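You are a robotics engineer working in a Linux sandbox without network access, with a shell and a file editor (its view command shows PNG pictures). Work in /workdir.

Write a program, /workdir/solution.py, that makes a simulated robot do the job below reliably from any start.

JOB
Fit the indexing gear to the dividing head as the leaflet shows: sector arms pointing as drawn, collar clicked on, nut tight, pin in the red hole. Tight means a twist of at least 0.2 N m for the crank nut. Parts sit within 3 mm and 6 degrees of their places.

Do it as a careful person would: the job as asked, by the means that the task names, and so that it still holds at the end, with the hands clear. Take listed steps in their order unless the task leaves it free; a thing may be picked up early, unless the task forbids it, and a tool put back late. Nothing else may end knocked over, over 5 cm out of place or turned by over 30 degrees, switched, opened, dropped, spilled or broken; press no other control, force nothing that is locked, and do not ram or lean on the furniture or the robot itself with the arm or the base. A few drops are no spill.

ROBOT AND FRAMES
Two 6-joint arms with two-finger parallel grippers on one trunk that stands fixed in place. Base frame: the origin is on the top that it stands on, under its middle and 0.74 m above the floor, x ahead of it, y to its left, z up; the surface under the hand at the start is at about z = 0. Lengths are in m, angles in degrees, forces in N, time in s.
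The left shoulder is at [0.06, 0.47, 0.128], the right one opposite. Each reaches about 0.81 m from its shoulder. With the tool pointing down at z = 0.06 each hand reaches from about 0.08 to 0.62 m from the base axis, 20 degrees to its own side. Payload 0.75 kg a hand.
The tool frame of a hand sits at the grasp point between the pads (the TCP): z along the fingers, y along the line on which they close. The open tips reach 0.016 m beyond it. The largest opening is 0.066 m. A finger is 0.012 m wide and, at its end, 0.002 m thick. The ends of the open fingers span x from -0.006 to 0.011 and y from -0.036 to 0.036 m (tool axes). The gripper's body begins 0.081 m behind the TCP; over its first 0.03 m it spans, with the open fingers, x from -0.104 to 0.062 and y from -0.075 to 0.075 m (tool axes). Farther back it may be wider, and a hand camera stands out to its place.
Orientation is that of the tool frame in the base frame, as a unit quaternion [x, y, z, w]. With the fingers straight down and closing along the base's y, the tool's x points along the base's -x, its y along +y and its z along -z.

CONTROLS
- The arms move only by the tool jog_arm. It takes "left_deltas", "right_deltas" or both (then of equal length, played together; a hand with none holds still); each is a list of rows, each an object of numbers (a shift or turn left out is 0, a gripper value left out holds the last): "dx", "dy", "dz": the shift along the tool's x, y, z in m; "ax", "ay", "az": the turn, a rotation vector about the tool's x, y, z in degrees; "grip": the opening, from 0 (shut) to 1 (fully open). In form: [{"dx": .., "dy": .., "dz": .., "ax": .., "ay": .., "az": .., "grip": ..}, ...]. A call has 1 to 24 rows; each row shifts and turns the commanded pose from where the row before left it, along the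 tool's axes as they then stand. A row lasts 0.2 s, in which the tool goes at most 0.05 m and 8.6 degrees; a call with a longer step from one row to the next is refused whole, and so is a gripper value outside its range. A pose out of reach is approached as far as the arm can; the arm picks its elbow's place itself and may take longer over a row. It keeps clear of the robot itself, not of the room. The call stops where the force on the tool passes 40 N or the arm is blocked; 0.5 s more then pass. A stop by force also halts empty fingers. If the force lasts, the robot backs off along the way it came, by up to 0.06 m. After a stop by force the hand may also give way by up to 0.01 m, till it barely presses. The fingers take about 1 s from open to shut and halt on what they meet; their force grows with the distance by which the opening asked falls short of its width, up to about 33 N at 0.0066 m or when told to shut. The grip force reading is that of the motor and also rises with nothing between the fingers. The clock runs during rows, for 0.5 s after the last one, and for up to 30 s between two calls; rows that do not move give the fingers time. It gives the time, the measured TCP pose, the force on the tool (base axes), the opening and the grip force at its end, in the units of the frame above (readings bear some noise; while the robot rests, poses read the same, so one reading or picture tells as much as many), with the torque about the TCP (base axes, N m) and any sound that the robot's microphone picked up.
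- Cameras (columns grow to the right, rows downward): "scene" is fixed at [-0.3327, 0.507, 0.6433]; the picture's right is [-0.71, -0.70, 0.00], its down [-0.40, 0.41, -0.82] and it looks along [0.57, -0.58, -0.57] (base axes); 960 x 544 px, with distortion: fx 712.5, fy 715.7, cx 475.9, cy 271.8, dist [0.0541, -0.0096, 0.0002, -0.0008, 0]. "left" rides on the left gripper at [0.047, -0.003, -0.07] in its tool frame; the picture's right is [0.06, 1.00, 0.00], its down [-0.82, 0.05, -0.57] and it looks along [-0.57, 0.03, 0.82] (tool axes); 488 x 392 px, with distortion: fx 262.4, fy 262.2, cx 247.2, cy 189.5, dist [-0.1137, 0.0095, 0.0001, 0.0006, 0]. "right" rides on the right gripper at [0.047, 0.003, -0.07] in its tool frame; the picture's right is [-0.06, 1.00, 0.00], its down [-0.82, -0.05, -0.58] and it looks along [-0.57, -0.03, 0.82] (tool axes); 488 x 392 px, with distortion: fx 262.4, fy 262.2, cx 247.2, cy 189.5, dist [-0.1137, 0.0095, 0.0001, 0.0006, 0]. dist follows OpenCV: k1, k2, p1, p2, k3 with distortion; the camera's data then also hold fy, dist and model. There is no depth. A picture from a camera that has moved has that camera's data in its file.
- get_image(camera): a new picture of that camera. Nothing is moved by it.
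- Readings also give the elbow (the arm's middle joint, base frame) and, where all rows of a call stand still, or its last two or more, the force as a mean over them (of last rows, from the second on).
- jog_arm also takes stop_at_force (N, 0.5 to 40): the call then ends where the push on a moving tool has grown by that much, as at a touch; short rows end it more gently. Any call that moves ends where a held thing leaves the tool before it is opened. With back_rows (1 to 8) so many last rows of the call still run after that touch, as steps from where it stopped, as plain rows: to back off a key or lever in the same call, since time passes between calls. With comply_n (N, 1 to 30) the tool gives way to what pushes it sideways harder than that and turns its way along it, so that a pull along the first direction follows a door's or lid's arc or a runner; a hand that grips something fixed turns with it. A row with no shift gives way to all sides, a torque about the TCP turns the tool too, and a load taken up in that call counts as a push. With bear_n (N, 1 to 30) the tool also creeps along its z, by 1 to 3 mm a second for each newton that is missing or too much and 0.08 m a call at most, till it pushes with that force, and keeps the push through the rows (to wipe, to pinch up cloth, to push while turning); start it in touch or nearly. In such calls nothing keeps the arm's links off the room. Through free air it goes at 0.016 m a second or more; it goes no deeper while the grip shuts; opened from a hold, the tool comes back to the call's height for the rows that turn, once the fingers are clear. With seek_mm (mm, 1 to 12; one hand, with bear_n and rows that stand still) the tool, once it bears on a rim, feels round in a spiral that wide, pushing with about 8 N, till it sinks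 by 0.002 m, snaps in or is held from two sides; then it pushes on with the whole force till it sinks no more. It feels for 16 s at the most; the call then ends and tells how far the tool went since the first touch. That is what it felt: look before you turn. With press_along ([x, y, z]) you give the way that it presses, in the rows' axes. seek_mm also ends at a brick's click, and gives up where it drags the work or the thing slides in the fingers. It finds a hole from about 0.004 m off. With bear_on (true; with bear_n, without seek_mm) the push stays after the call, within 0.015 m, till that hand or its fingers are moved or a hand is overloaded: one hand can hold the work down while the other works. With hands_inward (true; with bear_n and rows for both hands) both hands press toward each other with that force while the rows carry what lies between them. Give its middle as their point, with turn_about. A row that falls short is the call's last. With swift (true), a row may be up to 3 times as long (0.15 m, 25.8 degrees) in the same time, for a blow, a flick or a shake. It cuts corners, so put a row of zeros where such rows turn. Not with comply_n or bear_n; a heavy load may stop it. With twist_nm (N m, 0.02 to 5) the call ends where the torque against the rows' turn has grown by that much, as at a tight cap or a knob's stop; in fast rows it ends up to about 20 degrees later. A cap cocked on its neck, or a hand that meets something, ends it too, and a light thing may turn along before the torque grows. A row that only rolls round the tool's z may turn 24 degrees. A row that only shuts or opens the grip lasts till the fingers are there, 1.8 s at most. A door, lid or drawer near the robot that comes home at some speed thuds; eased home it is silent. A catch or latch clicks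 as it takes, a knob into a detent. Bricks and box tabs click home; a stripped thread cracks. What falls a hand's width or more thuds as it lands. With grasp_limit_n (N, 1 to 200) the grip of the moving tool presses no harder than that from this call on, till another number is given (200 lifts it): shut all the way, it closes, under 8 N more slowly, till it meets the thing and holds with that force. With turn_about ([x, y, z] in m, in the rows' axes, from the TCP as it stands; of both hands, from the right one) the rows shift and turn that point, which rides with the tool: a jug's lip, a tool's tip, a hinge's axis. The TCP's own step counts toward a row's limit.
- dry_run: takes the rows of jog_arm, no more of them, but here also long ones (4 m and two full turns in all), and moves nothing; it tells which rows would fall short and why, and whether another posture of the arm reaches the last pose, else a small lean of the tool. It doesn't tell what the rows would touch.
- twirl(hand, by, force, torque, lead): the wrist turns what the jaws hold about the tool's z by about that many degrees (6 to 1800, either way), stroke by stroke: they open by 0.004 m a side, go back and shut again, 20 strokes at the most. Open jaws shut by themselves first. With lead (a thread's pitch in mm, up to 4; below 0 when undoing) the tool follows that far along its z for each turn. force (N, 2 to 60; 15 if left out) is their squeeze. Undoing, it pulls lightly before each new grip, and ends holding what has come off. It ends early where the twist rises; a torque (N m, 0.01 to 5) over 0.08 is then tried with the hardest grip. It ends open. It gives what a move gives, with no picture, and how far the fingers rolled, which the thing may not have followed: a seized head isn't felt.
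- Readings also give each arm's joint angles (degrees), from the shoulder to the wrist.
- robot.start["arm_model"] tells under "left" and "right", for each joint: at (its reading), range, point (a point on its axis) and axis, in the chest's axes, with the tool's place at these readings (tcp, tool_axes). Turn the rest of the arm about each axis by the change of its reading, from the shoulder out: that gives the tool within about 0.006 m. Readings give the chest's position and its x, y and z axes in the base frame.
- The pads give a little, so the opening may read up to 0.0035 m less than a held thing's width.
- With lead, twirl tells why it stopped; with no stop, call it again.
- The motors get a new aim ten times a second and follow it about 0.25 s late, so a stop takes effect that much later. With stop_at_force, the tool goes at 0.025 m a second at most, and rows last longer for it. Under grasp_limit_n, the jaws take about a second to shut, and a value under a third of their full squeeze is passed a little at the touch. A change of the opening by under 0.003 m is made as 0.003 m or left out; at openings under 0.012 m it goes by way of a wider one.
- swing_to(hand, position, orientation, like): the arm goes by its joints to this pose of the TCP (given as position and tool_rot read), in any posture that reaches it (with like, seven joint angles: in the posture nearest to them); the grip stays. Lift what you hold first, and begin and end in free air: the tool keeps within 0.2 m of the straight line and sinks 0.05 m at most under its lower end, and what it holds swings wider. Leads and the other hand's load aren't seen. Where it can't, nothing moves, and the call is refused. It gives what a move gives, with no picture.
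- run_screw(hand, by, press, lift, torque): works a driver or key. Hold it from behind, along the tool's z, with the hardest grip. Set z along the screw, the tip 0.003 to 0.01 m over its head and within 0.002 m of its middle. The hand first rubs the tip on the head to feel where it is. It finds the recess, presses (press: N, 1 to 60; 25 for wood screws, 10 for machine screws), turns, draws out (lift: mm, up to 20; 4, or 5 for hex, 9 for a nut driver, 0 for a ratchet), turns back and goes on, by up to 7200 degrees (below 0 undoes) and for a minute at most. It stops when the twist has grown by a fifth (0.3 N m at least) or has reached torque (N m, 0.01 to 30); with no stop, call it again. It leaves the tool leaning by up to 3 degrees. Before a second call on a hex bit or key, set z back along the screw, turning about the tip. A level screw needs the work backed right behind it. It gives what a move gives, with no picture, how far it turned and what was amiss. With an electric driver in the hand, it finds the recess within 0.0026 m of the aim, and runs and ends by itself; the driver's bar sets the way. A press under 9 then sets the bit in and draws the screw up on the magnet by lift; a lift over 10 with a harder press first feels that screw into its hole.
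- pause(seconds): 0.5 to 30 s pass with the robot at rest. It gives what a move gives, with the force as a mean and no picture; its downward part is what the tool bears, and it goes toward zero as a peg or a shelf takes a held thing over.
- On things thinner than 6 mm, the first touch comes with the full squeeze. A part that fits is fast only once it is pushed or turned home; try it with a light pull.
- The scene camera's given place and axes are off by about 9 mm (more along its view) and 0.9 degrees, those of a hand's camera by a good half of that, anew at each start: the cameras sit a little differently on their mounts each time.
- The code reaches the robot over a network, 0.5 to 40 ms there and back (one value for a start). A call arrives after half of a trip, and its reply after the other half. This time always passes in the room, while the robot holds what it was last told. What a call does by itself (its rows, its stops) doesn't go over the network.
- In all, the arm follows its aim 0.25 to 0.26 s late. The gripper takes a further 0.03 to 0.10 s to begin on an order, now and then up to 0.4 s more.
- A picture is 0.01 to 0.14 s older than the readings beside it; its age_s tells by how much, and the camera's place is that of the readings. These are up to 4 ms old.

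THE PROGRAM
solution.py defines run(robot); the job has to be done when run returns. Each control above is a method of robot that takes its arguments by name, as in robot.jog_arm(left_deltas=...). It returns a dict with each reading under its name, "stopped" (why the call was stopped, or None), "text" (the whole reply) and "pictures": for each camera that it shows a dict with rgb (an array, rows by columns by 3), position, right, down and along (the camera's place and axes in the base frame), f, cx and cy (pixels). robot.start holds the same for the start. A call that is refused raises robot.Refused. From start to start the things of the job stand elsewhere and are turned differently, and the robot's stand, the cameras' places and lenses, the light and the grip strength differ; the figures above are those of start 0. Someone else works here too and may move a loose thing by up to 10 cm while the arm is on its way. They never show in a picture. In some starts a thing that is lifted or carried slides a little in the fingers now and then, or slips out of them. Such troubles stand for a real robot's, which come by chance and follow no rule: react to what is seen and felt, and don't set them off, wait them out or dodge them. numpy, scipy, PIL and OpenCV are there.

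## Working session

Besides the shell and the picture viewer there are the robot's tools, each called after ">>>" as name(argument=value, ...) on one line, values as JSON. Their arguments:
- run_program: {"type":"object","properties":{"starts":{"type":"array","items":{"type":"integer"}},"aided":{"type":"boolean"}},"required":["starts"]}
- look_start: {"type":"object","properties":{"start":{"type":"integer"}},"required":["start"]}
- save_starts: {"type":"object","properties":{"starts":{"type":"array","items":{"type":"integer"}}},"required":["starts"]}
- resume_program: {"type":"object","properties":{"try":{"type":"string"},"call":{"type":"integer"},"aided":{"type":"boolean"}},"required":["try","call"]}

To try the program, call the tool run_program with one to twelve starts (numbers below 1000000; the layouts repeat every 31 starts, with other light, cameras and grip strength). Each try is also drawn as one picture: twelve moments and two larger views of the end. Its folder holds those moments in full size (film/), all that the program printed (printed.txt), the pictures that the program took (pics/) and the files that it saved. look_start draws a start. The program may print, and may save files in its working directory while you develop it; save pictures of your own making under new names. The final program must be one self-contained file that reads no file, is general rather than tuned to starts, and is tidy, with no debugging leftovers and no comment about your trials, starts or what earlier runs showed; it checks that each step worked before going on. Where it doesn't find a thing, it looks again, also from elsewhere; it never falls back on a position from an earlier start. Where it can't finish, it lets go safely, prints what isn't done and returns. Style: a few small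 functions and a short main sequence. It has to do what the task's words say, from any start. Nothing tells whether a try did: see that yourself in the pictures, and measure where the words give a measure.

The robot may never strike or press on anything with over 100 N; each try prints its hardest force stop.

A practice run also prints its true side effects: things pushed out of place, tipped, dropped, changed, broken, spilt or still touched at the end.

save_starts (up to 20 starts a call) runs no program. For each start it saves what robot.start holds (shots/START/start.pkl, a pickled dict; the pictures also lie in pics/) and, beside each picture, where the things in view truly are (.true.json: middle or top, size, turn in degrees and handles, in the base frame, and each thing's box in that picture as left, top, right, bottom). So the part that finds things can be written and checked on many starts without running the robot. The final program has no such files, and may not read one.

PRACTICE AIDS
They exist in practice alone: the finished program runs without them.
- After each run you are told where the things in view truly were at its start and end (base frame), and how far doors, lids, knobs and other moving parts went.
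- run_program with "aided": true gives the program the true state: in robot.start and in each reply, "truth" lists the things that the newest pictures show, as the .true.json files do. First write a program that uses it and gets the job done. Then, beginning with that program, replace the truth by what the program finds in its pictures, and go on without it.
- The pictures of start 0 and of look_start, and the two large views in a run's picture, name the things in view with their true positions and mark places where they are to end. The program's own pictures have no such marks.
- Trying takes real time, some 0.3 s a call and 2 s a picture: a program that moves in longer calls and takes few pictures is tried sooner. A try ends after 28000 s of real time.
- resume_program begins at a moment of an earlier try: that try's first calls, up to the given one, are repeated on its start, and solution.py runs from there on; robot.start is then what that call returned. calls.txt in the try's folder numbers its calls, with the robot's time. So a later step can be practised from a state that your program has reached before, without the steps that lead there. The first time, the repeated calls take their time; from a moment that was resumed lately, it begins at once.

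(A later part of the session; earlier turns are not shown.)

```bash
cd /workdir && ls && ls src dev runs && cat dev/build.sh && cat src/10_base.py src/20_shape.py src/25_parts.py
```

```text
dev
pics
py
runs
shots
solution.py
src
start0
dev:
a.png
b.png
build.sh
c.png
core.py
crop.py
d.png
dims.py
errm.py
errm2.py
fing.py
fric.py
geo.py
headT.pkl
kin.py
leaf.py
lib0.py
list_truth.py
m0.png
m1.png
m2.png
mont.py
o1
o2
sfm.py
t.py
v.py

runs:
003_start21
004_start0
005_start0
006_start0
006_start4
006_start6
007_start0
007_start4

src:
10_base.py
20_shape.py
25_parts.py
30_view.py
35_find.py
40_model.py
cd /workdir; cat src/[0-8]*.py > dev/core.py; cat dev/core.py ${1:-src/90_main.py} > solution.py
"""Fits the indexing gear to the dividing head.

The arms first calibrate themselves on the bench's texture. Each part is then found by its outline, taken,
measured in the fingers and threaded onto the spindle, and its seat is checked in a picture.
Lengths are in mm and angles in degrees; poses are 4 x 4 matrices.
"""
from itertools import combinations, product

import cv2
import numpy as np
from scipy.optimize import least_squares
from scipy.spatial.transform import Rotation

DEBUG = True


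class Trouble(Exception):
    """A step did not work."""


# ---------------------------------------------------------------- poses

def pose(x=0.0, y=0.0, z=0.0, rx=0.0, ry=0.0, rz=0.0):
    """The pose with this shift and rotation vector."""
    T = np.eye(4)
    T[:3, :3] = cv2.Rodrigues(np.radians([rx, ry, rz]))[0]
    T[:3, 3] = x, y, z
    return T


def inverse(T):
    return np.linalg.inv(T)


def carry(T, points):
    return np.asarray(points) @ T[:3, :3].T + T[:3, 3]


def nudged(T, x=0.0, y=0.0, z=0.0, rx=0.0, ry=0.0, rz=0.0):
    """T shifted, and turned about its own origin, along the outer frame's axes."""
    N = pose(0, 0, 0, rx, ry, rz) @ T
    N[:3, 3] = T[:3, 3] + (x, y, z)
    return N


def gap(A, B):
    """The nudge that takes A to B."""
    return np.r_[B[:3, 3] - A[:3, 3], Rotation.from_matrix(B[:3, :3] @ A[:3, :3].T).as_rotvec(degrees=True)]


def heading(T):
    return np.degrees(np.arctan2(T[1, 0], T[0, 0]))


def lean(T):
    return np.degrees(np.arccos(np.clip(T[2, 2], -1, 1)))


def wrap(angle):
    return (angle + 180) % 360 - 180


def length(v):
    return np.linalg.norm(v, axis=-1)


# ---------------------------------------------------------------- shapes

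class Prism:
    """An upright solid, or a hole, whose outline is the hull of some circles (x, y, radius)."""

    def __init__(self, circles, foot, top, hole=False, rim_only=False):
        self.foot, self.top, self.hole, self.rim_only = foot, top, hole, rim_only
        circles = np.array([(0, 0, circles)] if np.isscalar(circles) else circles, float)
        turn = np.radians(np.arange(0.5, 361))
        out = np.c_[np.cos(turn), np.sin(turn)]
        support = out @ circles[:, :2].T + circles[:, 2]
        outermost = circles[support.argmax(1)]
        hull = outermost[:, :2] + outermost[:, 2:] * out
        along = np.r_[0, np.cumsum(length(np.diff(hull, axis=0)))]
        stops = np.linspace(0, along[-1], int(np.clip(along[-1] / 1.5, 8, 150)), endpoint=False)
        self.points = np.c_[np.interp(stops, along, hull[:, 0]), np.interp(stops, along, hull[:, 1])]
        self.normals = out[np.searchsorted(along, stops)] * (-1 if hole else 1)
        self.faces, self.support = out[:-1:15], support.max(1)[:-1:15]

    def outside(self, points):
        """Roughly how far points lie outside; below zero inside."""
        sideways = (points[..., :2] @ self.faces.T - self.support).max(-1)
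        return np.maximum(sideways, np.maximum(self.foot - points[..., 2], points[..., 2] - self.top))

    def edges(self, eye):
        """Points on the contour as seen from eye, and the contour's direction at each."""
        facing = (((eye[:2] - self.points) * self.normals).sum(1) > 0) & (not self.rim_only)
        ways = np.c_[-self.normals[:, 1], self.normals[:, 0], np.zeros(len(facing))]
        rows = []
        for z, shown in ((self.top, facing != (eye[2] > self.top)), (self.foot, facing != (eye[2] < self.foot))):
            rows.append(np.c_[self.points, np.full(len(facing), z), ways][shown])
        for x, y in self.points[(facing != np.roll(facing, 1)) & (not self.hole)]:
            rows += [[(x, y, z, 0, 0, 1)] for z in np.arange(self.foot + 1.5, self.top - 1.4, 1.2)]
        return np.vstack(rows)


def hidden(shape, points, eye, margin=-0.3):
    """Which points, given in the shape's frame, the shape hides from eye."""
    way = (eye - points) / length(eye - points)[:, None]
    steps = points[:, None] + way[:, None] * np.r_[1:12, 12:90:2.5][:, None]
    blocked = np.zeros(steps.shape[:2], bool)
    for prism in shape:
        if not prism.hole:
            blocked |= prism.outside(steps) < margin
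        elif not prism.rim_only:
            blocked &= prism.outside(steps) > -margin
    return blocked.any(1)


def contour(shape, eye):
    rows = np.vstack([prism.edges(eye) for prism in shape])
    return rows[~hidden(shape, rows[:, :3], eye)]


def box(x0, x1, y0, y1, r):
    return [(x, y, r) for x in (x0 + r, x1 - r) for y in (y0 + r, y1 - r)]


def hole_circle(count, radius, size):
    turn = np.arange(count) * 2 * np.pi / count
    return [Prism([(radius * np.cos(a), radius * np.sin(a), size)], 0, 4.8, True, True) for a in turn]


class Part:
    """A shape, the poses in which it may rest, the height of its face, and points on it of a known hue."""

    def __init__(self, name, shape, rests, face, hue, spots, is_round=False):
        self.name, self.shape, self.rests, self.face = name, shape, rests, face
        self.hue, self.spots, self.is_round = hue, np.array(spots, float), is_round


def ring_spots(radius, z):
    return [carry(pose(rz=a), (radius, 0, z)) for a in range(0, 360, 30)]


# All frames have z along the spindle; x points to the red hole, or along the arm or the crank.
SECTOR = [Prism(18.9, 0, 3.5), Prism([(18, 0, 5), (42.6, 0, 2.8)], 0, 3.5), Prism([(27.7, 0, 3.1)], 3.5, 10.3),
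          Prism(12.15, 0, 3.5, True)]
HEAD = Part("dividing head",
            [Prism(box(-46, 46, -38, 38, 14.5), 0, 49.6, rim_only=True), Prism(30, 50, 56.5), Prism(12, 56.5, 68.5),
             Prism(10, 68.5, 77.5), Prism(box(-5.7, 5.7, -4.1, 4.1, 2.5), 77.5, 85.5), Prism(4, 85.5, 94),
             Prism([(-22.5, 0, 2.3)], 56.5, 59.5)],
            [pose()], 56.5, "green", ring_spots(35, 50))
PLATE = Part("index plate",
             [Prism(46.7, 0, 4.8), Prism(12.1, 0, 4.8, True)] + hole_circle(1, -22.5, 2.3) + hole_circle(24, 40, 1.45)
             + hole_circle(20, 34.5, 1.45) + hole_circle(17, 29, 1.45),
             [pose(z=24), pose()], 4.8, "grey", ring_spots(17, 4.8))
GOLD = Part("gold sector arm", SECTOR, [pose(z=16), pose()], 3.5, "gold", ring_spots(15.5, 3.5))
BLACK = Part("black sector arm", SECTOR, [pose(z=16), pose()], 3.5, "grey", ring_spots(15.5, 3.5))
COLLAR = Part("spring collar", [Prism(16.8, 0, 7.9), Prism(10.3, 0, 7.9, True)],
              [pose()], 8, "brown", ring_spots(13.6, 8), True)
CRANK = Part("index crank",
             [Prism([(0, 0, 12.7), (40, 0, 8.7)], 0, 7.8), Prism(box(-5.8, 5.8, -4.4, 4.4, 2), 0, 7.8, True, True),
              Prism([(40, 0, 3.8)], 0, 7.8, True, True)],
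             [pose()], 8, "grey", [(x, y, 8) for x in (12, 20, 28) for y in (-5, 5)])
NUT = Part("crank nut", [Prism(12.5, 0, 13.8), Prism(3.9, 0, 13.8, True, True)],
           [pose()], 14, "gold", ring_spots(8.5, 14), True)
PIN = Part("index pin", [Prism(7.5, -12, 12), Prism(3.4, -33, -12), Prism(1.4, -41, -33)],
           [pose(z=7.5, ry=90)], 0, "red", [(0, 0, z) for z in range(-6, 7, 3)])
```

```bash
cd /workdir && cat src/30_view.py src/35_find.py src/40_model.py dev/t.py dev/v.py dev/geo.py
```

```text
# ---------------------------------------------------------------- pictures

class View:
    """A picture with its camera's pose; clear marks the pixels that no finger covers."""

    def __init__(self, picture, T):
        self.rgb, self.T = picture["rgb"], T
        self.K = np.array([[picture["f"], 0, picture["cx"]], [0, picture["fy"], picture["cy"]], [0, 0, 1]])
        self.dist = np.array(picture["dist"], float)
        self.clear = np.ones(self.rgb.shape[:2], np.uint8)
        grey = self.rgb[..., 1]
        self.white = np.median(self.rgb[grey >= np.percentile(grey, 70)], 0) + 1
        mix = np.float32([[0.33, 0.34, 0.33], [1.5, -1.5, 0], [0.6, 0.6, -1.2]])
        self.tones = cv2.GaussianBlur(np.sqrt(np.float32(self.rgb) + 8) @ mix.T, (0, 0), 0.7)

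    def pixels(self, points):
        p = carry(inverse(self.T), points)
        x, y = np.moveaxis(np.clip(p[..., :2] / np.maximum(p[..., 2:], 1e-3), -1.4, 1.4), -1, 0)
        k1, k2, p1, p2, _ = self.dist
        r = x * x + y * y
        k = 1 + k1 * r + k2 * r * r + 2 * p1 * y + 2 * p2 * x
        return np.stack([x * k + p2 * r, y * k + p1 * r], -1) * self.K.diagonal()[:2] + self.K[:2, 2]

    def rays(self, pixels):
        flat = cv2.undistortPointsIter(np.float64(pixels)[:, None], self.K, self.dist, None, None, (1, 20, 0))
        return np.c_[flat[:, 0], np.ones(len(flat))]

    def shows(self, points):
        return sample(self.clear, self.pixels(points)[None])[0] > 0


def sample(image, pixels):
    return cv2.remap(image, np.float32(pixels), None, cv2.INTER_LINEAR)


def nearest_edges(view, T, rows, reach):
    """Across each contour point, the likeliest edge: its pixel, its normal, how far off and how strong it is."""
    at = view.pixels(carry(T, rows[:, :3]))
    way = view.pixels(carry(T, rows[:, :3] + 0.1 * rows[:, 3:])) - at
    way /= length(way)[:, None] + 1e-9
    normal = way[:, ::-1] * (1, -1)
    offsets = np.arange(-reach - 1, reach + 1.1, 0.5)
    line = at[:, None] + normal[:, None] * offsets[:, None]
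    tones = sum(sample(view.tones, line + k * way[:, None]) for k in (-1, 0, 1)) / 3
    slope = length(tones[:, 2:] - tones[:, :-2])
    before, here, after = slope[:, :-2], slope[:, 1:-1], slope[:, 2:]
    peaks = here * (here >= before) * (here > after)
    best = np.arange(len(at)), (np.sqrt(peaks) * np.exp(-0.7 * (offsets[2:-2] / reach) ** 2)).argmax(1)
    bend = np.maximum(2 * here - before - after, 1e-6)
    off = offsets[2:-2][best[1]] + np.clip(0.25 * (after - before) / bend, -0.25, 0.25)[best]
    return at + normal * off[:, None], normal, off, peaks[best]


def visible_contour(view, shape, T, screens):
    rows = contour(shape, carry(inverse(T), view.T[:3, 3]))
    shown = view.shows(carry(T, rows[:, :3]))
    for screen, S in screens:
        shown &= ~hidden(screen, carry(inverse(S) @ T, rows[:, :3]), carry(inverse(S), view.T[:3, 3]), 0.7)
    return rows[shown]


def fit(views, shape, guess, spread, reaches=(6, 4, 3, 2, 2), screens=()):
    """Lays a shape's contour on the edges in the views; gives its pose and the share of contour that matches.

    spread is how far each of the six nudges may be expected to go; screens are (shape, pose) in front of it.
    """
    nudge, share = np.zeros(6), 0.0
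    seen = [(view, rows) for view in views if len(rows := visible_contour(view, shape, guess, screens)) > 15]
    for reach in reaches if seen else ():
        T = nudged(guess, *nudge)
        slopes, offs, strengths = [], [], []
        for view, rows in seen:
            edge, normal, off, strength = nearest_edges(view, T, rows, reach)
            moved = [view.pixels(carry(nudged(guess, *(nudge + step)), rows[:, :3])) for step in np.eye(6) * 0.01]
            slopes.append((((moved - edge) * normal).sum(-1) + off).T / 0.01)
            offs.append(off)
            strengths.append(strength)
        J, off, strength = np.vstack(slopes), np.concatenate(offs), np.concatenate(strengths)
        prior, step = 1 / np.square(spread), np.zeros(6)
        for scale in (reach, reach / 2, reach / 4, reach / 4):
            weight = np.minimum(strength / 0.5, 1) ** 2 / (1 + ((off - J @ step) / scale) ** 2)
            step = np.linalg.solve(J.T * weight @ J + np.diag(prior), J.T * weight @ off - prior * nudge)
        nudge += step
        share = np.mean((np.abs(off - J @ step) < 1) & (strength > 0.22))
    return nudged(guess, *nudge), share


# ---------------------------------------------------------------- finding things

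BENCH = (-130, 510, -480, 480)
HUES = {"grey": (-0.03, -0.08), "gold": (0.06, 0.33), "brown": (0.25, 0.26), "red": (0.55, -0.05),
        "green": (-0.19, 0.27)}


def top_view(view, area, z):
    """For a 1 mm grid over the area at height z: the pixel of each point, and how well the view shows it."""
    y, x = np.meshgrid(np.arange(area[2], area[3]), np.arange(area[0], area[1]))
    grid = np.dstack([x, y, np.full(x.shape, z)])
    pixels, distance = view.pixels(grid), length(grid - view.T[:3, 3])
    steep = (view.T[2, 3] - z) / distance
    return pixels, np.float32(sample(view.clear, pixels) * (steep > 0.5) * (200 * steep / distance) ** 2)


def edge_map(views, area, z):
    """The edges at height z on which the views agree, with their direction as a doubled angle."""
    total, weights = 0, 0.02
    for view in views:
        pixels, weight = top_view(view, area, z)
        tones = cv2.GaussianBlur(sample(view.tones, pixels), (0, 0), 0.7)
        slope = np.gradient(tones, axis=0) + 1j * np.gradient(tones, axis=1)
        total = total + weight * (slope ** 2).sum(2) / ((np.abs(slope) ** 2).sum(2) + 0.12)
        weights = weights + weight
    return total / weights


def best_matches(edges, area, rows, turns, count=4):
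    """The poses on the bench, turned by one of turns, at which a contour lies best on the edge map."""
    spectrum, best, best_turn = np.fft.fft2(edges), np.zeros(edges.shape), np.zeros(edges.shape)
    for turn in turns:
        points, ways = carry(pose(rz=turn), rows[:, :3]), carry(pose(rz=turn), rows[:, 3:])
        pattern = np.zeros_like(edges)
        pattern[tuple(np.int32(np.round(points[:, :2])).T)] = -(ways[:, 0] + 1j * ways[:, 1]) ** 2
        score = np.fft.ifft2(spectrum * np.fft.fft2(pattern).conj()).real / np.abs(pattern).sum()
        best_turn[score > best] = turn
        best = np.maximum(best, score)
    for _ in range(count):
        i, j = np.unravel_index(best.argmax(), best.shape)
        yield pose(area[0] + i, area[2] + j, rz=best_turn[i, j]), best[i, j]
        best[max(i - 12, 0):i + 13, max(j - 12, 0):j + 13] = 0


def tints(views, points):
    """The colour at each point as two numbers, against the bench's colour; nan where no view shows it."""
    found = [np.full((len(points), 2), np.nan)]
    for view in views:
        root = np.sqrt((sample(view.rgb, view.pixels(points)[None])[0] + 3.0) / view.white)
        tint = -np.diff(root) / root.mean(1, keepdims=True)
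        found.append(np.where(view.shows(points)[:, None], tint, np.nan))
    return np.ma.median(np.ma.masked_invalid(found), 0).filled(np.nan)


def has_hue(views, part, T):
    tint = tints(views, carry(T, part.spots))
    tint = tint[~np.isnan(tint[:, 0])]
    return len(tint) > 0 and min(HUES, key=lambda hue: length(np.median(tint, 0) - HUES[hue])) == part.hue


def nearest_views(views, point, count=4):
    showing = [view for view in views if view.shows(point[None])[0]]
    return sorted(showing, key=lambda view: length(view.T[:3, 3] - point) ** 2 / view.T[2, 3])[:count]


def turned_to_red(views, T):
    """The plate's pose, turned so that its x points to the red hole."""
    turns = np.arange(0, 360, 1.5)
    redness = np.nan_to_num(tints(views, np.array([carry(T @ pose(rz=a), (40, 0, 4.8)) for a in turns]))[:, 0])
    return T @ pose(rz=turns[sum(np.roll(redness, k) for k in range(-3, 4)).argmax()])


def search(views, part, area=BENCH):
    """The pose of a part that rests somewhere in the area, or None."""
    found = []
    for rest in part.rests:
        shape = part.shape[:2] if part is PLATE else part.shape[1:2] if part is HEAD else part.shape
        rows = contour(shape, carry(inverse(rest), (0, 0, 1e4)))
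        rows = np.c_[carry(rest, rows[:, :3]), rows[:, 3:] @ rest[:3, :3].T]
        turns = [0] if part.is_round or part in (HEAD, PLATE) else range(0, 360, 4)
        for T, score in best_matches(edge_map(views, area, rest[2, 3] + part.face), area, rows, turns):
            near = nearest_views(views, carry(T @ rest, (0, 0, part.face)))
            guesses = [T @ pose(rz=a) for a in range(0, 360, 15)] if part is HEAD else [T @ rest]
            for guess in guesses:
                if has_hue(near, part, guess):
                    guess = turned_to_red(near, guess) if part is PLATE else guess
                    found.append((*fit(near, part.shape, guess, (3, 3, 0.3, 0.1, 0.1, 4), (4, 3, 2)), score))
        if DEBUG: print("  search", part.name, [(np.round([*T[:3, 3], heading(T)]).tolist(), round(float(s), 2), round(float(c), 2)) for T, s, c in sorted(found, key=lambda f: -f[1] - f[2])[:3]])
        T, share, score = max(found, key=lambda f: f[1] + f[2], default=(None, 0, 0))
        if share > 0.55 and score > 0.2:
            return T
    return None


# ---------------------------------------------------------------- the arms' true geometry

UPPER_ARM, FOREARM, HAND = (59.5, 0, 300), 300, 199.7
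TIP = np.array([3.5, 0, 15.7])
FINGER = np.array([(16.2, 19.7, -24), (8.36, 1.53, 16), (8.36, 0.07, 16), (-1.32, -0.08, 15.3), (-16, 4.1, -24.7)])


class Fingers:
    """The contour that the hand's camera sees of its fingers at an opening, from the middle of their tips."""
    hole = rim_only = True

    def __init__(self, width):
        self.lines = [(FINGER + (0, width / 2, 0)) * (1, side, 1) - TIP for side in (-1, 1)]

    def edges(self, eye):
        return np.array([np.r_[a + (b - a) * t, (b - a) / length(b - a)] for line in self.lines
                         for a, b, end in ((line[1], line[0], 0.5), (line[2], line[3], 0.9), (line[3], line[4], 0.5))
                         for t in np.linspace(0.1, end, 14)])

    def uncovered(self, view):
        """Marks the pixels that the fingers leave clear; the view's pose is given from the tips' middle."""
        clear = np.ones_like(view.clear)
        for line in self.lines:
            corners = view.pixels(line)
            corners[[0, -1]] += 4 * (corners[[0, -1]] - corners[[1, -2]])
            cv2.fillPoly(clear, [np.int32(corners)], 0)
        return cv2.erode(clear, np.ones((9, 9)), borderValue=0)


class Linkage:
    """An arm's kinematics, with the errors of its joint readings and of its camera's mount."""

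    def __init__(self, shoulder, mount):
        self.shoulder, self.mount = shoulder, mount
        self.errors = np.zeros(15)

    def forward(self, q):
        return (pose(*self.shoulder, rz=q[0]) @ pose(ry=q[1]) @ pose(*UPPER_ARM, ry=q[2]) @ pose(z=FOREARM, rz=q[3])
                @ pose(ry=q[4]) @ pose(z=HAND, rz=q[5]))

    def backward(self, T):
        wrist, upper = carry(T, (0, 0, -HAND)) - self.shoulder, length(UPPER_ARM)
        bend = np.arccos(np.clip((wrist @ wrist - upper ** 2 - FOREARM ** 2) / (2 * upper * FOREARM), -1, 1))
        kink = np.arctan2(UPPER_ARM[0], UPPER_ARM[2])
        lift = np.arctan2(length(wrist[:2]), wrist[2]) - np.angle(upper + FOREARM * np.exp(1j * bend))
        q = np.degrees([np.arctan2(wrist[1], wrist[0]), lift - kink, bend + kink])
        R = (pose(rz=q[0]) @ pose(ry=q[1] + q[2]))[:3, :3].T @ T[:3, :3]
        return np.r_[q, np.degrees(np.arctan2([R[1, 2], length(R[:2, 2]), R[2, 1]], [R[0, 2], R[2, 2], -R[2, 0]]))]

    def joint_error(self, q):
        return self.errors[:6] + np.r_[self.errors[6:9] * (q[:3] - (-0.15 * self.shoulder[1], 0, 95)) / 57, 0, 0, 0]

    def tips(self, q):
        """The true pose of the fingertips' middle at these joint readings."""
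        return self.forward(q + self.joint_error(q)) @ pose(*TIP)

    def readings(self, T):
        q = self.backward(T @ pose(*-TIP))
        return q - self.joint_error(q)

    def camera(self, q):
        return self.tips(q) @ pose(*self.errors[9:]) @ self.mount


def bench_marks(view):
    """Features of the bench's mottle: their places on the bench, their rays and their descriptors."""
    pixels, weight = top_view(view, BENCH, 0)
    colour = cv2.GaussianBlur(np.float32(sample(view.rgb, pixels) / view.white), (0, 0), 1)
    grey = colour.mean(2) + 0.02
    bare = cv2.erode(np.float32((weight > 0) & (grey > 0.5) & (np.ptp(colour, axis=2) < 0.3 * grey)), np.ones((7, 7)))
    mottle = np.log(grey) - cv2.GaussianBlur(np.log(grey) * bare, (0, 0), 5) / (cv2.GaussianBlur(bare, (0, 0), 5) + 1e-6)
    marks, descriptors = cv2.SIFT_create(2000, contrastThreshold=0.02).detectAndCompute(
        np.uint8(np.clip(128 + 1500 * mottle * bare, 0, 255)), np.uint8(cv2.erode(bare, np.ones((7, 7)))))
    if len(marks) < 10:
        return None
    places = np.array([mark.pt for mark in marks])
    return places, view.rays(sample(np.float32(pixels), places[None])[0]), descriptors


def shared_marks(views):
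    """Rows of two views' numbers and their two rays to the same spot on the bench."""
    marks, rows = [(i, found) for i, view in enumerate(views) if (found := bench_marks(view))], []
    for (i, first), (j, second) in combinations(marks, 2):
        pairs = np.array([(m.queryIdx, m.trainIdx) for m, rival in cv2.BFMatcher().knnMatch(first[2], second[2], 2)
                          if m.distance < 0.8 * rival.distance
                          and length(first[0][m.queryIdx] - second[0][m.trainIdx]) < 70])
        if len(pairs) >= 15:
            agree = cv2.findHomography(first[0][pairs[:, 0]], second[0][pairs[:, 1]], cv2.RANSAC, 1.5)[1].ravel() > 0
            rows += [np.r_[i, j, first[1][a], second[1][b]] for a, b in pairs[agree] if agree.sum() >= 12]
    return np.array(rows)


def calibrate(views):
    """Finds the arms' errors for which all views agree on a level bench, and corrects the views' poses."""
    linkages, rows = list(dict.fromkeys(view.linkage for view in views)), shared_marks(views)
    if len(rows) < 200:
        raise Trouble("too little of the bench was seen to calibrate the arms")
    expected = np.tile([1.5, 0.7, 0.8, 4, 2, 3, 0.1, 0.5, 0.5, 0.5, 0.3, 0.5, 0.3, 0.5, 0.1], len(linkages))

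    def misfit(errors, scale):
        for linkage, own in zip(linkages, np.split(errors * expected, len(linkages))):
            linkage.errors = own
        T = np.array([view.linkage.camera(view.q) for view in views])[np.int32(rows[:, :2])]
        rays = np.einsum("nkij,nkj->nki", T[..., :3, :3], rows[:, 2:].reshape(-1, 2, 3))
        spots = T[..., :2, 3] - rays[..., :2] * (T[..., 2, 3] / rays[..., 2])[..., None]
        off = (spots[:, 0] - spots[:, 1]) * 400 / T[..., 2, 3].sum(1, keepdims=True)
        return np.r_[0.5 * (off / np.hypot(1, length(off) / scale)[:, None]).ravel(), errors]

    errors = np.zeros(len(expected))
    for scale in (20, 4, 1):
        errors = least_squares(misfit, errors, args=(scale,), method="lm", ftol=1e-4).x
    if DEBUG: print("calibrate", len(rows), np.median(np.abs(misfit(errors, 100))) * 2, np.round(errors * expected, 2).tolist())
    misfit(errors, 1)
    for view in views:
        view.T = view.linkage.camera(view.q)


def find_mount(mount, shots):
    """The camera's true pose from the fingertips, from (picture, opening) pairs that show the fingers."""
    views = [(View(picture, mount), Fingers(width)) for picture, width in shots]
    shifts = np.mgrid[-16:17, -12:13, -20:21].reshape(3, -1).T
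    contrast = 0
    for view, fingers in views:
        rows = fingers.edges(None)[::2]
        for inward in (-1, 1):
            points = rows[:, :3] + inward * 0.7 * np.sign(rows[:, 1:2] * (np.abs(rows[:, 4:5]) - 0.25)) * (0, -1, 0)
            pixels = view.pixels(points + shifts[:, None]).reshape(33, -1, 2)
            contrast = contrast - inward * sample(view.tones[..., 0], pixels).reshape(len(shifts), -1).sum(1)
    T = pose(*shifts[contrast.argmax()])
    T, share = fit([view for view, _ in views], [views[0][1]], T, (3, 3, 3, 0.15, 0.1, 0.5), (4, 3, 2, 2))
    if DEBUG: print("mount", np.round(gap(pose(), T), 2), round(share, 2))
    return inverse(T) @ mount


import geo,time,sys
from core import *
np.set_printoptions(linewidth=200,suppress=True,precision=2)
for run in geo.GA:
    log=geo.views(run);V=[];al=[];t=time.time()
    for h,sg in(('left',1),('right',-1)):
        ls=[l for l in log if l['h']==h and l['tag']!='grip'];M=ls[0]['M'].copy();M[:3,3]*=1e3;use=ls[1::4]
        L=Linkage(np.array([60,470*sg,128]),find_mount(pose(*-TIP)@M,[(l['pic'],l['read'][h+'_gripper_width']*1e3) for l in use]))
        for l in use:
            v=View(l['pic'],L.mount);v.clear=Fingers(66).uncovered(v);v.linkage=L;v.q=l['q'];v.T=L.camera(v.q);V.append(v)
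        al+=[(L,l) for l in ls]
    calibrate(V);print(time.time()-t)
    for L in dict.fromkeys(v.linkage for v in V):
        e=[]
        for K,l in al:
            T=l['T'].copy();T[:3,3]*=1e3
            if K is L: e.append(gap(L.camera(l['q']),T))
        print(np.mean(e,0),np.std(e,0))
    if run[-1]=='6':
      for p in(HEAD,PLATE,GOLD,BLACK,COLLAR,CRANK,NUT,PIN):
        t=time.time();search(V,p);print(round(time.time()-t,1))
import numpy as np,cv2,pickle
def show(ims,out='dev/a.png',cols=4,sc=1,rot=False,labels=None,norm=True):
    o=[]
    for k,im in enumerate(ims):
        if im.ndim==2: im=np.dstack([im]*3)
        if rot: im=im[::-1,::-1]
        if norm:
            g=min(3,235/max(1,np.percentile(im,99.5)));im=(255*np.clip(im*g/255,0,1)**0.85)
        im=np.ascontiguousarray(np.clip(im,0,255).astype(np.uint8))
        if sc!=1: im=cv2.resize(im,None,fx=sc,fy=sc,interpolation=cv2.INTER_CUBIC if sc>1 else cv2.INTER_AREA)
        cv2.putText(im,str(labels[k] if labels is not None else k),(3,14),0,0.5,(255,255,0),1);o.append(im)
    H=max(i.shape[0] for i in o);W=max(i.shape[1] for i in o);cols=min(cols,len(o))
    M=np.zeros(((len(o)+cols-1)//cols*H,cols*W,3),np.uint8)
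    for k,i in enumerate(o): M[k//cols*H:k//cols*H+i.shape[0],k%cols*W:k%cols*W+i.shape[1]]=i
    cv2.imwrite(out,M[...,::-1])
from errm import *
from sfm import proj,rays,ground
from v import show
import cv2,os
GA={'runs/006_start6':[-0.82,2.82,-0.86,0.72],'runs/006_start0':[-4.55,-4.16,1.65,2.1],'runs/006_start4':[-4.41,-5.25,1.59,1.42]}
def views(run):
    log=load(run);x=GA[run]
    for l in log:
        T=l['T'].copy();T[:3,3]*=1+x[3]/100;l['T']=E([x[0],x[1],0,0,0,x[2]])@T
    return log
def orth(l,c,half,res,yaw=0):
    a=np.arange(-half,half,res)+res/2;U,V=np.meshgrid(a,-a)
    P=np.array(c)+np.stack([U,V,0*U],-1)@Rz(yaw).T;uv=proj(l['pic'],l['T'],P).astype(np.float32)
    return cv2.remap(l['pic']['rgb'],uv[...,0],uv[...,1],cv2.INTER_CUBIC)
def best(log,c,n,r=0.03):
    s=[]
    for i,l in enumerate(log):
        P=np.array(c)+r*np.array([[1,0,0],[-1,0,0],[0,1,0],[0,-1,0]]);uv=proj(l['pic'],l['T'],P);d=l['T'][:3,3]-c
        free=(uv[:,1]>0)&(uv[:,1]<390)&(((uv[:,1]<140)&(uv[:,0]>0)&(uv[:,0]<487))|(np.abs(uv[:,0]-243)<80+(uv[:,1]-160)*0.3))
        if free.all() and (d@l['T'][:3,2])<-0.6*np.linalg.norm(d): s.append((np.linalg.norm(d)**2/d[2],i))
    return [i for _,i in sorted(s)[:n]]
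if __name__=='__main__':
    import json
    ims=[];lab=[]
    for name in['index plate','gold sector arm','index crank','index pin']:
        for run in GA:
            log=views(run);t=[t for t in json.load(open(f'shots/{run[-1]}/pics/000_scene.true.json'))['things'] if t['name']==name]
            t=t[0];c=t['centre'][:2]+[{'index plate':0.029,'gold sector arm':0.019,'index crank':0.008,'index pin':0.0075}[name]]
            b=best(log,c,1,0.03)
            half=0.05 if 'plate' in name else 0.04
            if b: ims.append(orth(log[b[0]],c,half,half/200,t['yaw']));lab.append(f'{run[-1]} {b[0]}')
    show(ims,cols=3,labels=lab)
```

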